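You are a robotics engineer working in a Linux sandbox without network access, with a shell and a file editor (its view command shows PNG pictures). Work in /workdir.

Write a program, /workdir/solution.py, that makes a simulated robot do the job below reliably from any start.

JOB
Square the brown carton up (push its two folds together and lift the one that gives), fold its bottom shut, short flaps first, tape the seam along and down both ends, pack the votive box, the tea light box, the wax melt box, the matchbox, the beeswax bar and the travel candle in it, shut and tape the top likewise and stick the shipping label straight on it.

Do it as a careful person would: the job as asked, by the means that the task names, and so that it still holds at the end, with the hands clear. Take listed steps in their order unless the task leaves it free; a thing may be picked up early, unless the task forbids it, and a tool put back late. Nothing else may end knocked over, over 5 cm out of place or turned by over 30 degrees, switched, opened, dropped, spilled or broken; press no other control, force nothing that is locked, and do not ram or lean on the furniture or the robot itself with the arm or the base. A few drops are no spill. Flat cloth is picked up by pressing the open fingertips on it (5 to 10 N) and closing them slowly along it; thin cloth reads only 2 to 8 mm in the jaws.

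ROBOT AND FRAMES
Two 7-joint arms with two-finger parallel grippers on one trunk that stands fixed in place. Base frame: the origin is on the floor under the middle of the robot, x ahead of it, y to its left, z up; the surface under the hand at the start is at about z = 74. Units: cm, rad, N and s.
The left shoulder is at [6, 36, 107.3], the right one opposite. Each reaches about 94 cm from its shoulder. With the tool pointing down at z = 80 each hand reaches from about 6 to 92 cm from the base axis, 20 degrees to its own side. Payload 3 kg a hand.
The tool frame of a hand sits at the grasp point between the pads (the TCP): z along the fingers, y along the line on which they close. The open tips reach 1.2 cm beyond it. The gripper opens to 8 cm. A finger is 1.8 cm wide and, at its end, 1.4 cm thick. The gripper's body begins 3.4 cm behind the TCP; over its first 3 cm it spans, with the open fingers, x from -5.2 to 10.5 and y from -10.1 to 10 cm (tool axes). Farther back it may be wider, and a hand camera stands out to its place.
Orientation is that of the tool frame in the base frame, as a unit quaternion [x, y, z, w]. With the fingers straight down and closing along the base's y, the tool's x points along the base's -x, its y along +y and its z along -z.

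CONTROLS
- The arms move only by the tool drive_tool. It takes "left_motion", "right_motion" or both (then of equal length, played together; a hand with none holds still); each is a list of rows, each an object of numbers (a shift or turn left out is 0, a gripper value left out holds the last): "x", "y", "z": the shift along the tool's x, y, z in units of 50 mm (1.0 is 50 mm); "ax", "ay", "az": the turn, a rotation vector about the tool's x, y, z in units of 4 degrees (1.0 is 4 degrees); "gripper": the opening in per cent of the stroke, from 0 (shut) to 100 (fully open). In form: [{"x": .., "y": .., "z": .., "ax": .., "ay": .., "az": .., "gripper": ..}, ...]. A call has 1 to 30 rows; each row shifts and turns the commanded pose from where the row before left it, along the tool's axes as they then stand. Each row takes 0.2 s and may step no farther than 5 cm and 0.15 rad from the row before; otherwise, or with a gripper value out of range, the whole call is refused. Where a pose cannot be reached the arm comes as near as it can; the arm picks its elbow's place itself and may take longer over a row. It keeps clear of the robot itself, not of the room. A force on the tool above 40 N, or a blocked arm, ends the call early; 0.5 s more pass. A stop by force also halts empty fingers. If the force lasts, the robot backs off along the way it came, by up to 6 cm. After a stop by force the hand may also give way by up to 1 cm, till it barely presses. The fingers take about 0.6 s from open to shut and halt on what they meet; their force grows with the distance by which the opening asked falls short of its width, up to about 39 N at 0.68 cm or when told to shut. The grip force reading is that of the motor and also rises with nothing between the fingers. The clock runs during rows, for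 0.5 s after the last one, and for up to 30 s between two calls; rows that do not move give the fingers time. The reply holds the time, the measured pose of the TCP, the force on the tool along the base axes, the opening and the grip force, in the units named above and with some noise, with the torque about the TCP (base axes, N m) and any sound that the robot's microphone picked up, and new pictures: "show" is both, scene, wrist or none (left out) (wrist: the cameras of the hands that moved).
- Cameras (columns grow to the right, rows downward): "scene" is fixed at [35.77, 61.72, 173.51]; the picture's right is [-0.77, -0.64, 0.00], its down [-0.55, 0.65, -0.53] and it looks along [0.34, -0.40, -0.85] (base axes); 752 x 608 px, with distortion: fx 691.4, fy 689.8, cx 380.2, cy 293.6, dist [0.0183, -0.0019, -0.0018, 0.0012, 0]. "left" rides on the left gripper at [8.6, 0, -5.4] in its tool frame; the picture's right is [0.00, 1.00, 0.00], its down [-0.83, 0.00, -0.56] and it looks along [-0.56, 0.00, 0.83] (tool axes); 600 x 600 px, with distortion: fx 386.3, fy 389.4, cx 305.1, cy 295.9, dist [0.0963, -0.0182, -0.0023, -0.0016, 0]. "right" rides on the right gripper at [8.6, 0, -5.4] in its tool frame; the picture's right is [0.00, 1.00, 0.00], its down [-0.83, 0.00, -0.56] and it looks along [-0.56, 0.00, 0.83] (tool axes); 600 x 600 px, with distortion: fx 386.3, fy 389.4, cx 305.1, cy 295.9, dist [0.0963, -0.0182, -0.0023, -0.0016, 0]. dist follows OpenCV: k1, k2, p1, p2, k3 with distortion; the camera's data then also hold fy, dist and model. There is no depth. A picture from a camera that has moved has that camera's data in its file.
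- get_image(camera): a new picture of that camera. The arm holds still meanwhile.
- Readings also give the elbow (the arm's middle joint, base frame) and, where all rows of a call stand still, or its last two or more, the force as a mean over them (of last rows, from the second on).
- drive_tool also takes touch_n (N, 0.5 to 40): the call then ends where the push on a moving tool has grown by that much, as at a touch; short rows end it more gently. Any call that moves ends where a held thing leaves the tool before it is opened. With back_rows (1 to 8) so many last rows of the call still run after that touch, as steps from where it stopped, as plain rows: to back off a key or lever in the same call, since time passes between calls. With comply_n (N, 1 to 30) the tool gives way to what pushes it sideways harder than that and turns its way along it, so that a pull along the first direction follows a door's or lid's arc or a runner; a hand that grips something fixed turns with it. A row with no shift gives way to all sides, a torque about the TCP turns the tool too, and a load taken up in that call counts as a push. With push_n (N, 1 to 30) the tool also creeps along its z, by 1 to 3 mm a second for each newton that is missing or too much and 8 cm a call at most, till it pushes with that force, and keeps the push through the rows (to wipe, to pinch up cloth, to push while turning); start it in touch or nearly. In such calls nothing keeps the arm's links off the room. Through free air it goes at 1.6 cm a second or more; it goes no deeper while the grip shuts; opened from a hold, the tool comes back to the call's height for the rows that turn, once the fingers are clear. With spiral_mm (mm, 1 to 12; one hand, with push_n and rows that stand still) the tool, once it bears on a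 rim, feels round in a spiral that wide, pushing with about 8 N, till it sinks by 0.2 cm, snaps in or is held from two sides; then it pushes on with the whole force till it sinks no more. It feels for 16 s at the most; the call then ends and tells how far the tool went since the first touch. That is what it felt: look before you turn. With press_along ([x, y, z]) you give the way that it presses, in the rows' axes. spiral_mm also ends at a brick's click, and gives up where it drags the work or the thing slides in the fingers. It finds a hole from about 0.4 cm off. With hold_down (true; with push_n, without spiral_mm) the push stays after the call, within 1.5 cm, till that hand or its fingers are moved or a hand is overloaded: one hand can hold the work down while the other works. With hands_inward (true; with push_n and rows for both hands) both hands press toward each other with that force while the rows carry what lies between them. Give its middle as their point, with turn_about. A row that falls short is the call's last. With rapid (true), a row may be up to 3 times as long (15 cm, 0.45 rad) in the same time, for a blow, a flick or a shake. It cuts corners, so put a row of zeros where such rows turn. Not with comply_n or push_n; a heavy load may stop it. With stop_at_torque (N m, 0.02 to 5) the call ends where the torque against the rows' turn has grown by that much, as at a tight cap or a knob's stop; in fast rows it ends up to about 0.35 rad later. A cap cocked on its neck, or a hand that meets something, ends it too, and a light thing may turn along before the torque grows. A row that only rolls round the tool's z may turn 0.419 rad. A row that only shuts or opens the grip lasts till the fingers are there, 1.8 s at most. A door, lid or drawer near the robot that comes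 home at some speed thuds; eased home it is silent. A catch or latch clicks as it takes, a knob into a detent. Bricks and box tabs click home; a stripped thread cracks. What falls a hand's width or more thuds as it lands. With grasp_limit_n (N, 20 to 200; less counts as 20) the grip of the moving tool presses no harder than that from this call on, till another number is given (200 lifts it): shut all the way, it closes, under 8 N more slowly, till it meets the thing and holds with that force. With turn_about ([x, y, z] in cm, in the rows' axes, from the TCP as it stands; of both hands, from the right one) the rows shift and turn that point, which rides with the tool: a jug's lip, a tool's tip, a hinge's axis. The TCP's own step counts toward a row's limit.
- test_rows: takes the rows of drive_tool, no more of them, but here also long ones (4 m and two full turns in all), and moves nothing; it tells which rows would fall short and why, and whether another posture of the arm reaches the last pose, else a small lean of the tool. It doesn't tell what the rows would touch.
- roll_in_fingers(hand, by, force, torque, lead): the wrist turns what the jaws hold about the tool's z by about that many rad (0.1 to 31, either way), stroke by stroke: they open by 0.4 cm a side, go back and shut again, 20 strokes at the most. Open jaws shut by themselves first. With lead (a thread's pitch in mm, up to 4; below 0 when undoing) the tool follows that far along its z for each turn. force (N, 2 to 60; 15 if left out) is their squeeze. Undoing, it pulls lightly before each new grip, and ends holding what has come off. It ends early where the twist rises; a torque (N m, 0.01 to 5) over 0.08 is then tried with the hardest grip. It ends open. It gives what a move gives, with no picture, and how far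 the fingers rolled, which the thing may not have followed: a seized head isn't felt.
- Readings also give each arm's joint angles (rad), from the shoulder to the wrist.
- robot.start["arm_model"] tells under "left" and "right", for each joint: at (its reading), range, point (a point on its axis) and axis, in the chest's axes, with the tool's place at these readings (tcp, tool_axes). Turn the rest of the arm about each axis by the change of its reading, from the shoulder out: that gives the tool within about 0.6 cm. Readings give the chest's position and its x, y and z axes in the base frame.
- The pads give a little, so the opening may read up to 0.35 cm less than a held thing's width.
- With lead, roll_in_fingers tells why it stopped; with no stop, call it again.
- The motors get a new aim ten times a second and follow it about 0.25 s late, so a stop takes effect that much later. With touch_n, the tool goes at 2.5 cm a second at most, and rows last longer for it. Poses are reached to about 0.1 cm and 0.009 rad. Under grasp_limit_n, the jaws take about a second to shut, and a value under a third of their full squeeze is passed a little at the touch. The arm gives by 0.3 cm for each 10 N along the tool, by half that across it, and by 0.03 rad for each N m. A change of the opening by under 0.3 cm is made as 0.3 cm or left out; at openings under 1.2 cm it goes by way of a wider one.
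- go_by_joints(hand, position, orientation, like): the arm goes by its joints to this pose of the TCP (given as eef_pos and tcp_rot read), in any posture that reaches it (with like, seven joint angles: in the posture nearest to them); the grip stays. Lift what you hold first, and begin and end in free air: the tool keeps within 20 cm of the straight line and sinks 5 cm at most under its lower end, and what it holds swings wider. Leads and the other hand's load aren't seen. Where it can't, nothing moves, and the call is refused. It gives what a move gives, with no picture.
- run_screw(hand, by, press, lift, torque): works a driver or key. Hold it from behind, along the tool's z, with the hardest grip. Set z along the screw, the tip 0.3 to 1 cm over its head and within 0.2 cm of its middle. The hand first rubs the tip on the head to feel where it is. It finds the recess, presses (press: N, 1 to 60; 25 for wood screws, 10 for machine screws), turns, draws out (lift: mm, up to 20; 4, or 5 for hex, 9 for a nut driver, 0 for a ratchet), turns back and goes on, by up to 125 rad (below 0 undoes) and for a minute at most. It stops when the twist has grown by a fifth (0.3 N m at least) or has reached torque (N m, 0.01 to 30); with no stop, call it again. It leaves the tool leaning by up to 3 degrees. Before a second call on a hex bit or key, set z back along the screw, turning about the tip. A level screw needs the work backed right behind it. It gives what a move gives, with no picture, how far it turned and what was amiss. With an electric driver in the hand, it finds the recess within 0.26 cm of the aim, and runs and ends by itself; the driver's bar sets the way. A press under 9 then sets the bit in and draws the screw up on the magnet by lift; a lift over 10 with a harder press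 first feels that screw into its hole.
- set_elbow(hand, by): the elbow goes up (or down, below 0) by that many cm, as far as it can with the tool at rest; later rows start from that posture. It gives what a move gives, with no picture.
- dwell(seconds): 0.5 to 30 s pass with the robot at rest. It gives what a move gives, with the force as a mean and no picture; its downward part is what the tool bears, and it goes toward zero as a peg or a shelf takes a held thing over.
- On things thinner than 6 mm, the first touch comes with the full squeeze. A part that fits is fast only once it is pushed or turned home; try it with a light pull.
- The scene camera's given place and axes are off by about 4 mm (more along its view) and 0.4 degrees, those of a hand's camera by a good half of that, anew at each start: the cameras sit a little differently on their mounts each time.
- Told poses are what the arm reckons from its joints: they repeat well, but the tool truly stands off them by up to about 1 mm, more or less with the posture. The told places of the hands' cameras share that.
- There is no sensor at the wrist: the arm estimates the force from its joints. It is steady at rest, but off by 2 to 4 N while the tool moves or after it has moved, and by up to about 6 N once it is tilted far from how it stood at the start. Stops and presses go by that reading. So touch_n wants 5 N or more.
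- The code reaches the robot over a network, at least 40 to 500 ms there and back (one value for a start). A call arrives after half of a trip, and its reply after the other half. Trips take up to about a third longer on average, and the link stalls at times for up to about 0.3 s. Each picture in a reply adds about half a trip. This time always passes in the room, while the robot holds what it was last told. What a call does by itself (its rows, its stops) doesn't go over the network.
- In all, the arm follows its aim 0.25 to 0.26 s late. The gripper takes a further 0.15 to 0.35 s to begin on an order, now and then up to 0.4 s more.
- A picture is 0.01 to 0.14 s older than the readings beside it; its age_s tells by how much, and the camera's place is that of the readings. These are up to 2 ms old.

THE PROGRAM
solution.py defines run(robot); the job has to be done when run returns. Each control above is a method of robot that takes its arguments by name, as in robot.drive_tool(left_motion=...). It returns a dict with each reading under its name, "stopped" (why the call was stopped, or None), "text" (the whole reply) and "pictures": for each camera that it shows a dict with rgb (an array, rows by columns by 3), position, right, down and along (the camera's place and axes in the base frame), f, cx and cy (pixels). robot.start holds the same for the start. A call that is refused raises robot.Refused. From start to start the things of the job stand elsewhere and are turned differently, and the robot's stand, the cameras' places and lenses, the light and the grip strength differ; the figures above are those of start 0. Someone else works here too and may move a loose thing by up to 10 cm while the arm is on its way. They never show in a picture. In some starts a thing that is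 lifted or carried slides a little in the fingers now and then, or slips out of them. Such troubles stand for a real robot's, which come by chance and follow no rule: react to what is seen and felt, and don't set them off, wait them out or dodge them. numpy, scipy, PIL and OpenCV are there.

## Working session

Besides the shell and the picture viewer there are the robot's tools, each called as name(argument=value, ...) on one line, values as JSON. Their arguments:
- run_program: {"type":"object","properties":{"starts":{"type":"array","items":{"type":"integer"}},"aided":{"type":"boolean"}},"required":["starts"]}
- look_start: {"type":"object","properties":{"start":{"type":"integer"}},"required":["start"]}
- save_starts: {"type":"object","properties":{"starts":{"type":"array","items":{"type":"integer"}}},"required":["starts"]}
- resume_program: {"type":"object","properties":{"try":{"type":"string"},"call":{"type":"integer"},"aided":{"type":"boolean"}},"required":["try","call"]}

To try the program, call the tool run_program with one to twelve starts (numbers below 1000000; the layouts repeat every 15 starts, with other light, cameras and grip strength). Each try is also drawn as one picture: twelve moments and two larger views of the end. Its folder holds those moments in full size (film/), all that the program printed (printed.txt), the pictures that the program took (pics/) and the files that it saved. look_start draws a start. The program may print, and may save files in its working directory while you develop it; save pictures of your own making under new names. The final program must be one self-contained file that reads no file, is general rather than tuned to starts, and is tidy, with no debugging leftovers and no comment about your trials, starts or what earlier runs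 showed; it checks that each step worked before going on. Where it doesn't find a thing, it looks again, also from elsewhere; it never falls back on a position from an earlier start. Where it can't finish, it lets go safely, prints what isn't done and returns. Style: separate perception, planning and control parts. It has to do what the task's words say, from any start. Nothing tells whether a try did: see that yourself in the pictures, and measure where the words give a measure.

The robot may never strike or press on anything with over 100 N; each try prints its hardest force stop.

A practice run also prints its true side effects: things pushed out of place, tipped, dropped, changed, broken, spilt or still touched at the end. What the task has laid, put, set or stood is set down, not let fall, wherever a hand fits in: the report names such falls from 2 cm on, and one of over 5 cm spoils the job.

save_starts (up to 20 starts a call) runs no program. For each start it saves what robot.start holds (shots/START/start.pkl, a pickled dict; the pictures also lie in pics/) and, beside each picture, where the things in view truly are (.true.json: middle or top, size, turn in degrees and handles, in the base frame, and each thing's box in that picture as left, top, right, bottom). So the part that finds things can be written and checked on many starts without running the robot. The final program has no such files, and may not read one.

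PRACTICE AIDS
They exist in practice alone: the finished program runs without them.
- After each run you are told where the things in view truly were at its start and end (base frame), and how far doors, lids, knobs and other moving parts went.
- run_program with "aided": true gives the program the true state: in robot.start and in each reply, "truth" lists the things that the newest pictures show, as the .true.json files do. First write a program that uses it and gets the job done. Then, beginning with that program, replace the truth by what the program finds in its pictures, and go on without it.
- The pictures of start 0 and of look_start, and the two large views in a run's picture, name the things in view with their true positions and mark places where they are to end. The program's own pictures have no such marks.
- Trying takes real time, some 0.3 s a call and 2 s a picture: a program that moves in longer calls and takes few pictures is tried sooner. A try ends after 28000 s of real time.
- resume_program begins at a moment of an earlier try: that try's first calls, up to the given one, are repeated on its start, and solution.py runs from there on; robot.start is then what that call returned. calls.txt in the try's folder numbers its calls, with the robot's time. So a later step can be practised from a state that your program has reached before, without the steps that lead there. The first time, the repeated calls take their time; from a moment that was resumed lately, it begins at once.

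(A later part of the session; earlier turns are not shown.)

```bash
cd /workdir; wc -l dev/*.py
```

```text
   267 dev/a_core.py
   357 dev/b_see.py
     9 dev/build.py
   395 dev/c_plan.py
    33 dev/clear.py
   259 dev/core.py
   630 dev/d_control.py
    64 dev/dbg.py
    70 dev/dbg2.py
   505 dev/e_job.py
     2 dev/ed.py
  1949 dev/final_v1.py
    48 dev/kin.py
     8 dev/last.py
    27 dev/layouts.py
   119 dev/lib.py
    47 dev/mock.py
     0 dev/mock_extra.py
    16 dev/mont.py
    14 dev/moves.py
    38 dev/stats.py
   493 dev/steps.py
   135 dev/steps_old.py
   493 dev/steps_v2.py
    17 dev/sum.py
    12 dev/t.py
   140 dev/t2.py
    45 dev/tplan.py
    29 dev/tsee.py
    18 dev/tv.py
    25 dev/x_crease.py
    22 dev/x_crease2.py
    19 dev/x_drop.py
    16 dev/x_label.py
    18 dev/x_roller.py
  6339 total
```

```bash
cd /workdir/dev; cat a_core.py
```

```text
"""Set up, pack, tape and label a folding carton with two arms.

The file has five parts: geometry, perception, planning, control, and the job that ties them together.
Lengths are in cm, angles in degrees, forces in N.
"""
import contextlib
import math

import cv2
import numpy as np
from scipy.ndimage import map_coordinates
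from scipy.optimize import least_squares
from scipy.spatial import cKDTree
from scipy.spatial.transform import Rotation

# ======================================================================================================================
# Geometry
# ======================================================================================================================

X, Y, Z = np.eye(3)
LEFT, RIGHT = HANDS = "left", "right"
SIDE = {LEFT: 1, RIGHT: -1}
SHOULDER = {LEFT: np.array([6.0, 36.0, 107.3]), RIGHT: np.array([6.0, -36.0, 107.3])}
TABLE, TABLE_EDGE = 74.0, 53.0
TIP = 1.2


class Failed(Exception):
    """A step of the job could not be done."""


class Stopped(Failed):
    """A move ended early."""


def unit(v):
    v = np.asarray(v, float)
    return v / np.linalg.norm(v)


def rot(axis, degrees):
    return Rotation.from_rotvec(unit(axis) * math.radians(degrees)).as_matrix()


def sin(degrees):
    return math.sin(math.radians(degrees))


def cos(degrees):
    return math.cos(math.radians(degrees))


def heading(degrees):
    return np.array([cos(degrees), sin(degrees), 0.0])


def bearing(v):
    return math.degrees(math.atan2(v[1], v[0]))


def wrap(degrees, period=360.0):
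    return (degrees + period / 2) % period - period / 2


def ramp(value, start, end):
    return float(np.clip((value - start) / (end - start), 0, 1))


def sweep(start, end, step):
    """Values after `start` up to `end`, no more than `step` apart."""
    return np.linspace(start, end, max(math.ceil(abs(end - start) / step), 1) + 1)[1:]


def tool_axes(fingers, camera):
    """Tool frame with the fingers along one vector and the camera toward another."""
    z = unit(fingers)
    x = unit(camera - z * (z @ camera))
    return np.column_stack([x, np.cross(z, x), z])


def turn_between(a, b):
    return math.degrees(Rotation.from_matrix(a.T @ b).magnitude())


DOWN = tool_axes(-Z, -X)


class Pose:
    """A place p and an orientation R, optionally with a jaw opening."""

    def __init__(self, p, R, jaw=None):
        self.p, self.R, self.jaw = np.asarray(p, float), R, jaw

    @staticmethod
    def level(x, y, z, yaw):
        return Pose([x, y, z], rot(Z, yaw))

    @staticmethod
    def placing(local, point, R, jaw=None):
        """The pose that has orientation R and puts its own point `local` at `point`."""
        return Pose(np.asarray(point, float) - R @ np.asarray(local, float), R, jaw)

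    @property
    def yaw(self):
        return bearing(self.R[:, 0])

    def at(self, *local):
        return self.p + self.R @ np.array(local, float)

    def carry(self, points):
        return self.p + points @ self.R.T

    def local(self, points):
        return (np.asarray(points, float) - self.p) @ self.R

    def shifted(self, by):
        return Pose(self.p + by, self.R, self.jaw)

    def backed(self, distance):
        return self.shifted(-distance * self.R[:, 2])

    def at_height(self, z):
        return Pose([*self.p[:2], z], self.R, self.jaw)

    def turned(self, axis, degrees, about):
        Q = rot(axis, degrees)
        return Pose(about + Q @ (self.p - about), Q @ self.R, self.jaw)

    def opened(self, jaw):
        return Pose(self.p, self.R, jaw)

    def apart(self, other, lever=10.0):
        """How far a point `lever` from the origin may lie from its place under the other pose."""
        return np.linalg.norm(self.p - other.p) + lever * math.radians(turn_between(self.R, other.R))

    def __mul__(self, other):
        return Pose(self.p + self.R @ other.p, self.R @ other.R, other.jaw)

    def inverse(self):
        return Pose(-self.p @ self.R, self.R.T)


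def between(a, b, share):
    spin = Rotation.from_matrix(a.R.T @ b.R).as_rotvec()
    return Pose(a.p + (b.p - a.p) * share, a.R @ Rotation.from_rotvec(spin * share).as_matrix(), b.jaw)


def box(low, high):
    return np.array([[x, y, z] for x in (low[0], high[0]) for y in (low[1], high[1]) for z in (low[2], high[2])], float)


def drum(x, y, radius, low, high):
    return np.array([[x + radius * cos(a), y + radius * sin(a), z] for a in range(0, 360, 15) for z in (low, high)])


def cloud(parts):
    """Points about a centimetre apart all over the parts, which are boxes or drums."""
    points = [np.zeros((0, 3))]
    for part in parts:
        if len(part) == 8:
            edges = part[[4, 2, 1]] - part[0]
            shares = [np.linspace(0, 1, round(np.linalg.norm(edge)) + 1) for edge in edges]
            points.append(part[0] + np.stack(np.meshgrid(*shares), -1).reshape(-1, 3) @ edges)
        else:
            low, high = part[::2], part[1::2]
            points += [low + share * (high - low) for share in np.linspace(0, 1, 5)]
            points += [high + share * (high.mean(axis=0) - high) for share in (0.25, 0.5, 0.75)]
    return np.vstack(points)


def hand_boxes(jaw):
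    """Lower and upper corners of the gripper's parts in the tool frame: body, motor, camera and fingers."""
    half = jaw / 2
    fingers = np.array([[-0.9, half, -2.4, 0.9, half + 1.4, TIP], [-1.05, half, -3.4, 1.05, half + 2.6, -1.6]])
    return np.vstack([[[-2.9, -10.2, -11, 2.9, 10.2, -3.4], [-5.2, -1.5, -8.2, -2.5, 1.5, -4.5], [7.6, -1.4, -8.4, 11.1, 1.4, -5.1]],
                      fingers, fingers[:, [0, 4, 2, 3, 1, 5]] * [1, -1, 1, 1, -1, 1]]).reshape(-1, 2, 3)


# The carton: inner lengths of its walls, width of its flaps, thickness of its card.
LONG, SHORT, DEPTH, FLAP, CARD = 22.0, 16.0, 10.2, 8.0, 0.35
FAR_FLAP, LEFT_FLAP, NEAR_FLAP, RIGHT_FLAP = range(4)


def tube_parts(skew, upper, lower):
    """Walls and flaps of the carton around its middle, x along the long walls and z along the tube.

    `skew` is the angle between its walls; `upper` and `lower` are the angles of the flaps, 0 open and 90 shut.
    """
    long, short = LONG / 2 * X, SHORT / 2 * heading(skew)
    corners, parts = box((-1, 0, 0), (1, 1, CARD)), []
    for k, (middle, half) in enumerate(((long, short), (short, -long), (-long, -short), (-short, long))):
        inward, crease = np.cross(Z, unit(half)), DEPTH / 2 - (0.4 if k in (FAR_FLAP, NEAR_FLAP) else 0)
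        parts.append(middle - crease * Z + corners @ [half, 2 * crease * Z, -inward])
        for up, angle in ((Z, upper[k]), (-Z, lower[k])):
            along, normal = cos(angle) * up + sin(angle) * inward, sin(angle) * up - cos(angle) * inward
            parts.append(middle + crease * up + corners @ [half - 0.15 * unit(half), FLAP * along, normal])
    return parts


class LyingCarton:
    """The tube on its front wall: `hinge` is the middle of that wall's right crease, `axis` runs from bottom to top."""

    def __init__(self, x, y, yaw, skew):
        self.values, self.skew = [x, y, yaw, skew], skew
        self.hinge, self.axis, self.across = np.array([x, y, TABLE + CARD]), heading(yaw), heading(yaw + 90)

    def fold(self, skew):
        return self.hinge + SHORT * (sin(skew) * Z - cos(skew) * self.across)

    def shifted(self, by, skew=None):
        return LyingCarton(*(self.hinge + by)[:2], self.values[2], self.skew if skew is None else skew)

    @property
    def middle(self):
        return (self.hinge + self.fold(self.skew) + LONG * self.across) / 2

    def parts(self):
        frame = Pose(self.middle, np.column_stack([-self.across, Z, -self.axis]))
        return [frame.carry(part) for part in tube_parts(self.skew, [0] * 4, [0] * 4)]


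class StandingCarton:
    """The tube on end, either on its open top flaps or on its shut bottom; x runs along the seam, away from the robot."""

    def __init__(self, upright, x, y, yaw, skew, *flaps):
        self.upright, self.values, self.skew, self.flaps = upright, [x, y, yaw, skew, *flaps], skew, np.array(flaps)
        self.rim = Pose.level(x, y, TABLE + DEPTH + (0 if upright else FLAP), yaw)
        self.top, self.floor = self.rim.shifted(CARD * Z), self.rim.at_height(TABLE + 0.4)

    def with_flaps(self, short, long):
        return StandingCarton(self.upright, *self.values[:4], short, long, short, long)

    def parts(self):
        frame = self.rim.shifted(-DEPTH / 2 * Z)
        return [frame.carry(part) for part in tube_parts(self.skew, self.flaps, [90 * self.upright] * 4)]


TEA, VOTIVE, CANDLE = "tea light box", "votive box", "travel candle"
WAX, MATCHES, BEESWAX = "wax melt box", "matchbox", "beeswax bar"
SIZE = {TEA: (8.2, 4.2, 3.4), VOTIVE: (4.8, 4.8, 4.2), CANDLE: (5.5, 5.5, 3.7),
        WAX: (8.5, 5.0, 2.8), MATCHES: (5.8, 3.8, 1.8), BEESWAX: (6.6, 3.0, 2.2)}


def good_shape(name):
    """A good in its own frame: origin under its middle, x along it."""
    length, width, height = SIZE[name]
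    if name == CANDLE:
        return drum(0, 0, width / 2, 0, height)
    return box((-length / 2, -width / 2, 0), (length / 2, width / 2, height))


# The tape gun lies on its side; its x runs from the handle to the roller.
GUN_LEVEL, ROLLER, ROLLER_RADIUS = TABLE + 2.9, np.array([14.2, -5.1, 0.0]), 1.15
GUN_HANDLE, GUN_ROLL = box((-15.3, -2.8, -1.6), (-2.3, -0.6, 1.6)), drum(3.8, 0.9, 5.3, -2.4, 2.4)
GUN_PARTS = [GUN_HANDLE, GUN_ROLL, box((8, -6.3, -2.9), (15.4, -1.5, 2.9))]
GUN_GRASP = Pose(np.array([-4.2, -1.7, 1.3]) - ROLLER, DOWN)


def gun_grip(seat):
    """The hand in the frame of the roller, off its proper grasp by a shift and a turn about the line between the pads."""
    return Pose(GUN_GRASP.p + seat[:3], rot(Y, seat[3]) @ GUN_GRASP.R)


# The label lies on its feeder; its x runs from the free end to the feeder.
LABEL_LEVEL, LABEL_LENGTH, LABEL_WIDTH = TABLE + 7.5, 11.4, 7.6
LABEL = box((-LABEL_LENGTH / 2, -LABEL_WIDTH / 2, -0.02), (LABEL_LENGTH / 2, LABEL_WIDTH / 2, 0))
FEEDER = box((-3.3, -6, -7.5), (8.5, 6, -0.7))
```

```bash
cd /workdir/dev; cat b_see.py
```

```text
from a_core import *  #D


# ======================================================================================================================
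# Perception: colour masks from the hand cameras, and silhouettes of the models fitted to them
# ======================================================================================================================

# Range of hue and least saturation, once the table has been balanced to grey.
COLOUR = {TEA: (195, 228, 0.2), VOTIVE: (250, 295, 0.17), WAX: (100, 160, 0.17), MATCHES: (-18, 16, 0.3),
          BEESWAX: (34, 58, 0.55), CANDLE: (34, 58, 0.55), "card": (20, 46, 0.3), "tape": (16, 38, 0.67),
          "red": (-18, 16, 0.5), "handle": (-18, 9, 0.5)}


def reported_pose(reply, hand):
    return Pose(reply[hand + "_eef_pos"], Rotation.from_quat(reply[hand + "_tcp_rot"]).as_matrix())


def grown(mask, pixels):
    """The mask dilated by so many pixels, or eroded where that is below zero."""
    kernel = cv2.getStructuringElement(cv2.MORPH_ELLIPSE, (2 * abs(pixels) + 1,) * 2)
    return (cv2.dilate if pixels > 0 else cv2.erode)(mask.astype(np.uint8), kernel) > 0


def blobs(mask, least=60):
    """Convex outlines of the mask's connected parts, largest first."""
    contours = cv2.findContours(mask.astype(np.uint8), cv2.RETR_EXTERNAL, cv2.CHAIN_APPROX_SIMPLE)[0]
    return [cv2.convexHull(c) for c in sorted(contours, key=cv2.contourArea, reverse=True) if cv2.contourArea(c) > least]


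class View:
    """One picture of a hand camera, undistorted and balanced against the table's colour `white`."""

    def __init__(self, reply, hand, white=None):
        picture = reply["pictures"][hand]
        self.lens = np.array([[picture["f"], 0, picture["cx"]], [0, picture.get("fy", picture["f"]), picture["cy"]], [0, 0, 1]])
        self.camera = Pose(picture["position"], np.column_stack([picture[axis] for axis in ("right", "down", "along")]))
        rgb = cv2.undistort(np.ascontiguousarray(picture["rgb"]), self.lens, np.array(picture.get("dist", [0] * 5), float))
        rgb = cv2.GaussianBlur(rgb.astype(np.float32), (0, 0), 1.0)
        self.shape = rgb.shape[:2]
        self.pixels = np.dstack(np.meshgrid(np.arange(self.shape[1]), np.arange(self.shape[0])))
        self.ground = self.on_level(self.pixels, TABLE)
        frame = np.pad(np.zeros(np.subtract(self.shape, 8), bool), 4, constant_values=True)
        self.hidden = frame | grown(self.draw([part for h in HANDS for part in self._robot_parts(reply, h, h == hand)]), 7)
        self.white = self._table_colour(rgb) if white is None else white
        self.rgb = (rgb / self.white).astype(np.float32)
        hue, self.saturation, self.value = cv2.split(cv2.cvtColor(self.rgb, cv2.COLOR_RGB2HSV))
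        self.hue = (hue + 40) % 360 - 40

    @staticmethod
    def _robot_parts(reply, hand, own):
        pose, boxes = reported_pose(reply, hand), hand_boxes(reply[hand + "_gripper_width"])
        if own:
            return [pose.carry(box(*corners)) for corners in boxes[3:]]
        link = box((-7, -7, -7), (7, 7, 7))
        forearm = np.vstack([pose.at(0, 0, -21) + link, reply[hand + "_elbow"] + link])
        return [pose.carry(box(*corners)) for corners in (*boxes, ((-5, -5, -26), (5, 5, -11)))] + [forearm]

    def _table_colour(self, rgb):
        greyish = rgb.min(axis=2) > 0.7 * rgb.max(axis=2)
        return np.median(rgb[self.over_table(TABLE) & greyish & ~self.hidden], axis=0)

    def project(self, points):
        local = self.camera.local(points)
        depth = np.maximum(local[:, 2], 1.0)
        return local[:, :2] / depth[:, None] * self.lens.diagonal()[:2] + self.lens[:2, 2], depth

    def on_level(self, pixels, z):
        """Where the rays through the pixels meet a level plane."""
        plane = (np.asarray(pixels, float) - self.lens[:2, 2]) / self.lens.diagonal()[:2]
        rays = plane @ self.camera.R[:, :2].T + self.camera.R[:, 2]
        return self.camera.p + rays * (z - self.camera.p[2]) / np.minimum(rays[..., 2:], -0.02)

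    def over_table(self, z):
        """The pixels that show the working part of the table, for things of about that height."""
        x, y = np.moveaxis(self.on_level(self.pixels, z)[..., :2], -1, 0)
        return (self.ground[..., 0] > TABLE_EDGE - 3) & (x < 98) & (y > -62) & (y < 78)

    def fill(self, outlines):
        mask = np.zeros(self.shape, np.uint8)
        for outline in outlines:
            cv2.fillConvexPoly(mask, cv2.convexHull(np.round(outline).astype(np.int32)), 1)
        return mask > 0

    def draw(self, parts):
        return self.fill([self.project(part)[0] for part in parts if self.camera.local(part)[:, 2].max() > 1])

    def colour(self, name):
        low, high, saturation = COLOUR[name]
        return (self.hue > low) & (self.hue < high) & (self.saturation > saturation) & (self.value > 0.06)

    def middle(self, mask, z):
        return self.on_level(self.pixels[mask].mean(axis=0), z)


class Sighting:
    """The mask of a thing in a view, with each pixel's signed distance from the mask's edge."""

    def __init__(self, view, mask, hidden=False):
        self.view, self.mask, self.hidden = view, mask, view.hidden | hidden
        outside, inside = (cv2.distanceTransform(m.astype(np.uint8), cv2.DIST_L2, 5) for m in (~mask, mask))
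        self.field = cv2.GaussianBlur(np.clip(outside - inside + mask - 0.5, -150, 150).astype(np.float32), (0, 0), 1.0)

    def outline(self, parts):
        """Visible points of the parts' silhouette, as weights on their corners."""
        corners = self.view.project(np.vstack(parts))[0]
        weights, first = [], 0
        for part in parts:
            hull = first + cv2.convexHull(corners[first:first + len(part)].astype(np.float32), returnPoints=False).ravel()
            for a, b in zip(hull, np.roll(hull, 1)):
                count = min(int(np.linalg.norm(corners[a] - corners[b]) / 7 + 0.7), 200)
                shares = (np.arange(count) + 0.5) / max(count, 1)
                weights.append(np.zeros((count, len(corners))))
                weights[-1][:, a], weights[-1][:, b] = shares, 1 - shares
            first += len(part)
        weights = np.vstack(weights)
        unseen = self.hidden | grown(self.view.draw(parts), -2)
        column, row = np.clip(np.round(weights @ corners), 0, np.subtract(self.view.shape[::-1], 1)).astype(int).T
        return weights[~unseen[row, column]]

    def overlap(self, parts):
        """How well a single part covers the mask, from 0 to 1; lower where much of it is out of sight."""
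        drawn, seen = self.view.draw(parts), ~self.hidden
        whole = cv2.contourArea(cv2.convexHull(self.view.project(parts[0])[0].astype(np.float32))) + 1
        return (drawn & self.mask & seen).sum() / (((drawn | self.mask) & seen).sum() + 1) * min((drawn & seen).sum() / whole / 0.7, 1)

    def misses(self, parts, outline):
        """How far outside the mask each point of the outline lies, in cm."""
        corners, depth = self.view.project(np.vstack(parts))
        pixels = map_coordinates(self.field, (outline @ corners).T[::-1], output=float, order=1, mode="nearest")
        return pixels * (outline @ depth) / self.view.lens[0, 0]


def fit(model, guess, spread, sightings, scales=(2.5, 1.0, 0.4, 0.15)):
    """The values near `guess` for which the silhouette of model(values) fits best, and the share of it that fits."""
    guess, spread = np.array(guess, float), np.array(spread, float)
    values = guess

    def misses(trial):
        parts = model(trial)
        return np.concatenate([sighting.misses(parts, outline) for sighting, outline in zip(sightings, outlines)])

    def residuals(change):
        miss = misses(guess + change * spread)
        return scale * np.r_[np.sign(miss) * np.sqrt(np.log1p((miss / scale) ** 2)), 1.5 * change]

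    for scale in scales:
        outlines = [sighting.outline(model(values)) for sighting in sightings]
        if sum(map(len, outlines)) < 12:
            return guess, 0.0
        values = guess + spread * least_squares(residuals, (values - guess) / spread, max_nfev=12, ftol=1e-4).x
    return values, float(np.mean(np.abs(misses(values)) < 0.35))


def best_fit(model, guesses, spread, sightings, enough=0.85):
    """Fit from one guess after the other, until one fits well enough."""
    best = guesses[0], 0.0
    for guess in guesses:
        best = max(best, fit(model, guess, spread, sightings), key=lambda result: result[1])
        if best[1] > enough:
            break
    return best


def find_table_end(view):
    """The y at which the table ends on the left: the first sharp line that runs away from the robot, or the view's end."""
    ys = np.arange(48, 86, 0.5)
    points = np.array([[x, y, TABLE] for y in ys for x in range(55, 92)])
    column, row = np.clip(np.round(view.project(points)[0]), 0, np.subtract(view.shape[::-1], 1)).astype(int).T
    colours = np.log(view.rgb[row, column] + 0.05).reshape(len(ys), -1, 3)
    seen = ~view.hidden[row, column].reshape(len(ys), -1)
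    for k in range(len(ys) - 3):
        steps = np.abs(colours[k + 3] - colours[k]).max(axis=1)[seen[k] & seen[k + 3]]
        if len(steps) < 12 or np.percentile(steps, 30) > 0.1:
            return ys[k + 2]
    return ys[-1]


def card_sighting(view, covers):
    """Card and the tape on it. The floor has about the same colour, so outlines against it are left out, as against `covers`."""
    mask = grown(grown(view.colour("card"), -1), 3)
    return Sighting(view, grown(mask, -2), (view.ground[..., 0] < TABLE_EDGE) | grown(view.draw(covers), 4))


def nearby(values):
    """A guess, and others around it for a thing that may have been moved."""
    offsets = [(0, 0, 0)] + [(7 * cos(a), 7 * sin(a), 0) for a in range(0, 360, 60)] + [(0, 0, -20), (0, 0, 20)]
    return [np.r_[np.add(values[:3], offset), values[3:]] for offset in offsets]


def find_flat_carton(view):
    """A first guess of the flat carton from the largest patch of plain card."""
    x, y, _ = np.moveaxis(view.ground, -1, 0)
    plain = view.colour("card") & ~view.colour("tape") & (x > TABLE_EDGE) & (np.abs(y) < 55) & view.over_table(TABLE)
    patches = blobs(grown(grown(grown(grown(plain, -1), 4), -8), 5), 5000)
    if not patches:
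        return None
    (x, y), (width, height), angle = cv2.minAreaRect(view.on_level(patches[0][:, 0], TABLE + 1)[:, :2].astype(np.float32))
    yaw = wrap(angle + (90 if width > height else 0), 180)
    return LyingCarton(*(np.array([x, y]) - (LONG - SHORT) / 2 * heading(yaw + 90)[:2]), yaw, 2)


def fit_lying_carton(views, guess, covers=(), flat=False):
    sightings = [card_sighting(view, covers) for view in views]
    guesses = nearby(guess.values)
    guesses[1:1] = [[*guess.values[:3], skew] for skew in (() if flat else (2, 25, 50, 85))]
    values, quality = best_fit(lambda v: LyingCarton(*v).parts(), guesses, [6, 6, 15, 0.1 if flat else 20], sightings, 0.72)
    return LyingCarton(*values), quality


def fit_standing_carton(views, guess, covers=()):
    sightings = [card_sighting(view, covers) for view in views]
    guesses = nearby(guess.values)
    guesses[1:1] = [guess.with_flaps(*flaps).values for flaps in ((0, 0), (78, 0), (78, 40), (90, 90), (78, -58), (0, -58))]
    values, quality = best_fit(lambda v: StandingCarton(guess.upright, *v).parts(), guesses, [6, 6, 15, 4, 12, 12, 12, 12], sightings, 0.7)
    return StandingCarton(guess.upright, *values), quality


def agreement(views, parts, covers):
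    """The share of the parts' visible outline that lies on an edge of card; 1 where too little of it shows to tell."""
    sightings = [card_sighting(view, covers) for view in views]
    misses = np.concatenate([sighting.misses(parts, sighting.outline(parts)) for sighting in sightings])
    return float(np.mean(np.abs(misses) < 0.9)) if len(misses) > 25 else 1.0


def seam_taped(views, top):
    """Whether the seam shows the colour of tape from end to end, and the card beside it does not."""
    def share(view, x, y):
        patch = view.draw([top.carry(box((x - 2, y - 1, 0), (x + 2, y + 1, 0)))]) & ~view.hidden
        return (view.colour("tape") & patch).sum() / max(patch.sum(), 1)

    return any(all(share(view, x, 0) - share(view, x, 5.5) > 0.5 for x in (-8, -4, 0, 4, 8)) for view in views)


def good_masks(view, name, hidden):
    """Patches of a good's colour, with the print and the glare on them filled in."""
    low, high = COLOUR[name][:2]
    strong = grown(grown(view.colour(name), -1), 1) & ~view.hidden & ~hidden
    pale = (view.hue > low - 8) & (view.hue < high + 8) & (view.saturation > 0.1) & (view.saturation < 0.35) & (view.value > 1.15)
    for outline in blobs(grown(grown(strong | pale | (view.saturation < 0.12) & (view.value > 1.55), 2), -2)):
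        mask = view.fill([outline])
        if (mask & strong).sum() > 0.15 * mask.sum():
            yield mask


def fit_good(view, name, level=TABLE, covers=()):
    """Every place in the view where the good fits, as (pose, quality), the best first; `covers` may hide it."""
    shape, hidden, found = good_shape(name), view.draw(covers), []

    def model(values):
        return [Pose.level(*values[:2], level, values[2]).carry(shape)]

    for mask in good_masks(view, name, hidden):
        x, y, _ = view.middle(mask, level + SIZE[name][2] / 2)
        if not (48 < x < 100 and -62 < y < 80 and 0.3 < mask.sum() / (view.draw(model([x, y, 0])).sum() + 1) < 2):
            continue
        sighting = Sighting(view, mask, hidden)
        for yaw in {CANDLE: [0], VOTIVE: [0, 45]}.get(name, [0, 60, 120]):
            values, share = fit(model, [x, y, yaw], [3, 3, 90], [sighting], (1.0, 0.5, 0.25, 0.12))
            found.append((Pose.level(*values[:2], level, values[2]), sighting.overlap(model(values)) * (1 + share) / 2))
    return sorted(found, key=lambda place: -place[1])


def find_goods(view, names, covers=()):
    """The goods that stand on the table in this view. Two of them share a colour, so each patch goes to the better fit."""
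    places = [(quality, name, pose) for name in names for pose, quality in fit_good(view, name, covers=covers) if quality > 0.62]
    found = {}
    for _, name, pose in sorted(places, key=lambda place: -place[0]):
        if name not in found and all(np.linalg.norm(pose.p - other.p) > 2.8 for other in found.values()):
            found[name] = pose
    return found


def fit_gun(view, guess=None, covers=()):
    """The gun as it lies on its side, and the quality of the fit, which is low unless its handle shows."""
    guesses = [] if guess is None else [[*guess.p[:2], guess.yaw]]
    reds = [view.middle(view.fill([outline]), GUN_LEVEL + 2) for outline in blobs(view.colour("red") & view.over_table(GUN_LEVEL), 300)[:4]]
    for hub, handle in ((a, b) for a in reds for b in reds if 7 < np.linalg.norm(a - b) < 16):
        yaw = bearing(hub - handle) - 11
        guesses.append([*(hub - rot(Z, yaw) @ GUN_ROLL.mean(axis=0))[:2], yaw])

    def model(values):
        return [Pose.level(*values[:2], GUN_LEVEL, values[2]).carry(part) for part in (GUN_HANDLE, GUN_ROLL)]

    cover = grown(view.draw(covers), 3)
    sighting = Sighting(view, grown(grown(view.colour("red") | view.colour("tape") & ~cover, 2), -2), cover)
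    best = None, 0.0
    for start in guesses:
        values, share = fit(model, start, [5, 5, 20], [sighting])
        handle = view.draw(model(values)[:1])
        shown = (handle & view.colour("red")).sum() / (handle.sum() + 1)
        best = max(best, (Pose.level(*values[:2], GUN_LEVEL, values[2]), share * min(shown / 0.4, 1)), key=lambda result: result[1])
        if best[1] > 0.75:
            break
    return best


def held_handle(view, hand):
    """The mask of the handle in the fingers. Its end is too glossy to show its colour, and is taken at the first sharp edge."""
    mask = grown(grown(view.colour("handle"), -2), 2)
    (left, top), (right, _) = view.project(hand.carry(np.array([[0, -1, 0], [0, 1, 0]])))[0].astype(int)
    margin = (right - left) // 4
    colours = np.log(view.rgb[top:-40, left + margin:right - margin].mean(axis=1) + 0.02)
    steps = np.abs(colours[4:] - colours[:-4]).max(axis=1)
    first = np.argmax(steps > 0.55 * steps.max())
    end = top + 2 + first + np.argmax(steps[first:first + 8])
    mask[top:end, left:right], mask[end:] = True, False
    return mask


def fit_gun_seat(view, hand, first=None):
    """How the gun sits between the pads, as for gun_grip, and the quality of that fit.

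    Once the seat is known from a `first` view, the gun can only slide and turn.
    """
    middle = GUN_HANDLE.mean(axis=0)
    rounded = np.vstack([middle + (GUN_HANDLE - middle) * scale for scale in ([1, 1, 0.4], [1, 0.7, 0.95])])

    def model(values):
        return [(hand * gun_grip(values).inverse()).carry(rounded - ROLLER)]

    def quality(values):
        drawn, seen = view.draw(model(values)), ~view.hidden
        return (drawn & red.mask & seen).sum() / (((drawn | red.mask) & seen).sum() + 1)

    red = Sighting(view, held_handle(view, hand))
    if first is None:
        guesses, spread = [np.zeros(4)], [3, 0.3, 1, 10]
    else:
        guesses, spread = [first + [slide, 0, 0, turn] for slide, turn in ((0, 0), (-3, 0), (-6, 0), (0, 15), (0, -15))], [3, 0.1, 0.03, 10]
    fits = [fit(model, guess, spread, [red], (0.5, 0.2, 0.08, 0.03))[0] for guess in guesses]
    best = max(fits, key=lambda values: quality(values) - abs(values[0] - guesses[0][0]) / 200)
    return best, quality(best)


def fit_label(view, level=LABEL_LEVEL):
    """The label, as the patch of its size that is much whiter than what lies around it."""
    best, whiteness = (None, 0.0), view.value * (1 - view.saturation)

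    def model(values):
        return [Pose.level(*values[:2], level, values[2]).carry(LABEL)]

    for brightness in (1.35, 1.2, 1.1, 1.55, 0.95):
        bright = (view.value > brightness) & (view.saturation < 0.22) & view.over_table(level) & ~view.hidden
        for outline in blobs(grown(grown(grown(grown(bright, -1), 1), 6), -6), 1500)[:4]:
            mask = view.fill([outline])
            x, y, _ = view.middle(mask, level)
            size = mask.sum() / (view.draw(model([x, y, 0])).sum() + 1)
            if not 0.6 < size < 1.4 or np.median(whiteness[grown(mask, 8) & ~grown(mask, 3)]) > 0.65 * np.median(whiteness[mask]):
                continue
            sighting = Sighting(view, mask)
            for yaw in (-30, 30):
                values, share = fit(model, [x, y, yaw], [3, 3, 60], [sighting], (1.0, 0.5, 0.25, 0.12))
                label = Pose.level(*values[:2], level, wrap(values[2], 180))
                best = max(best, (label, share * sighting.overlap(model(values))), key=lambda result: result[1])
        if best[1] > 0.85:
            break
    return best
```

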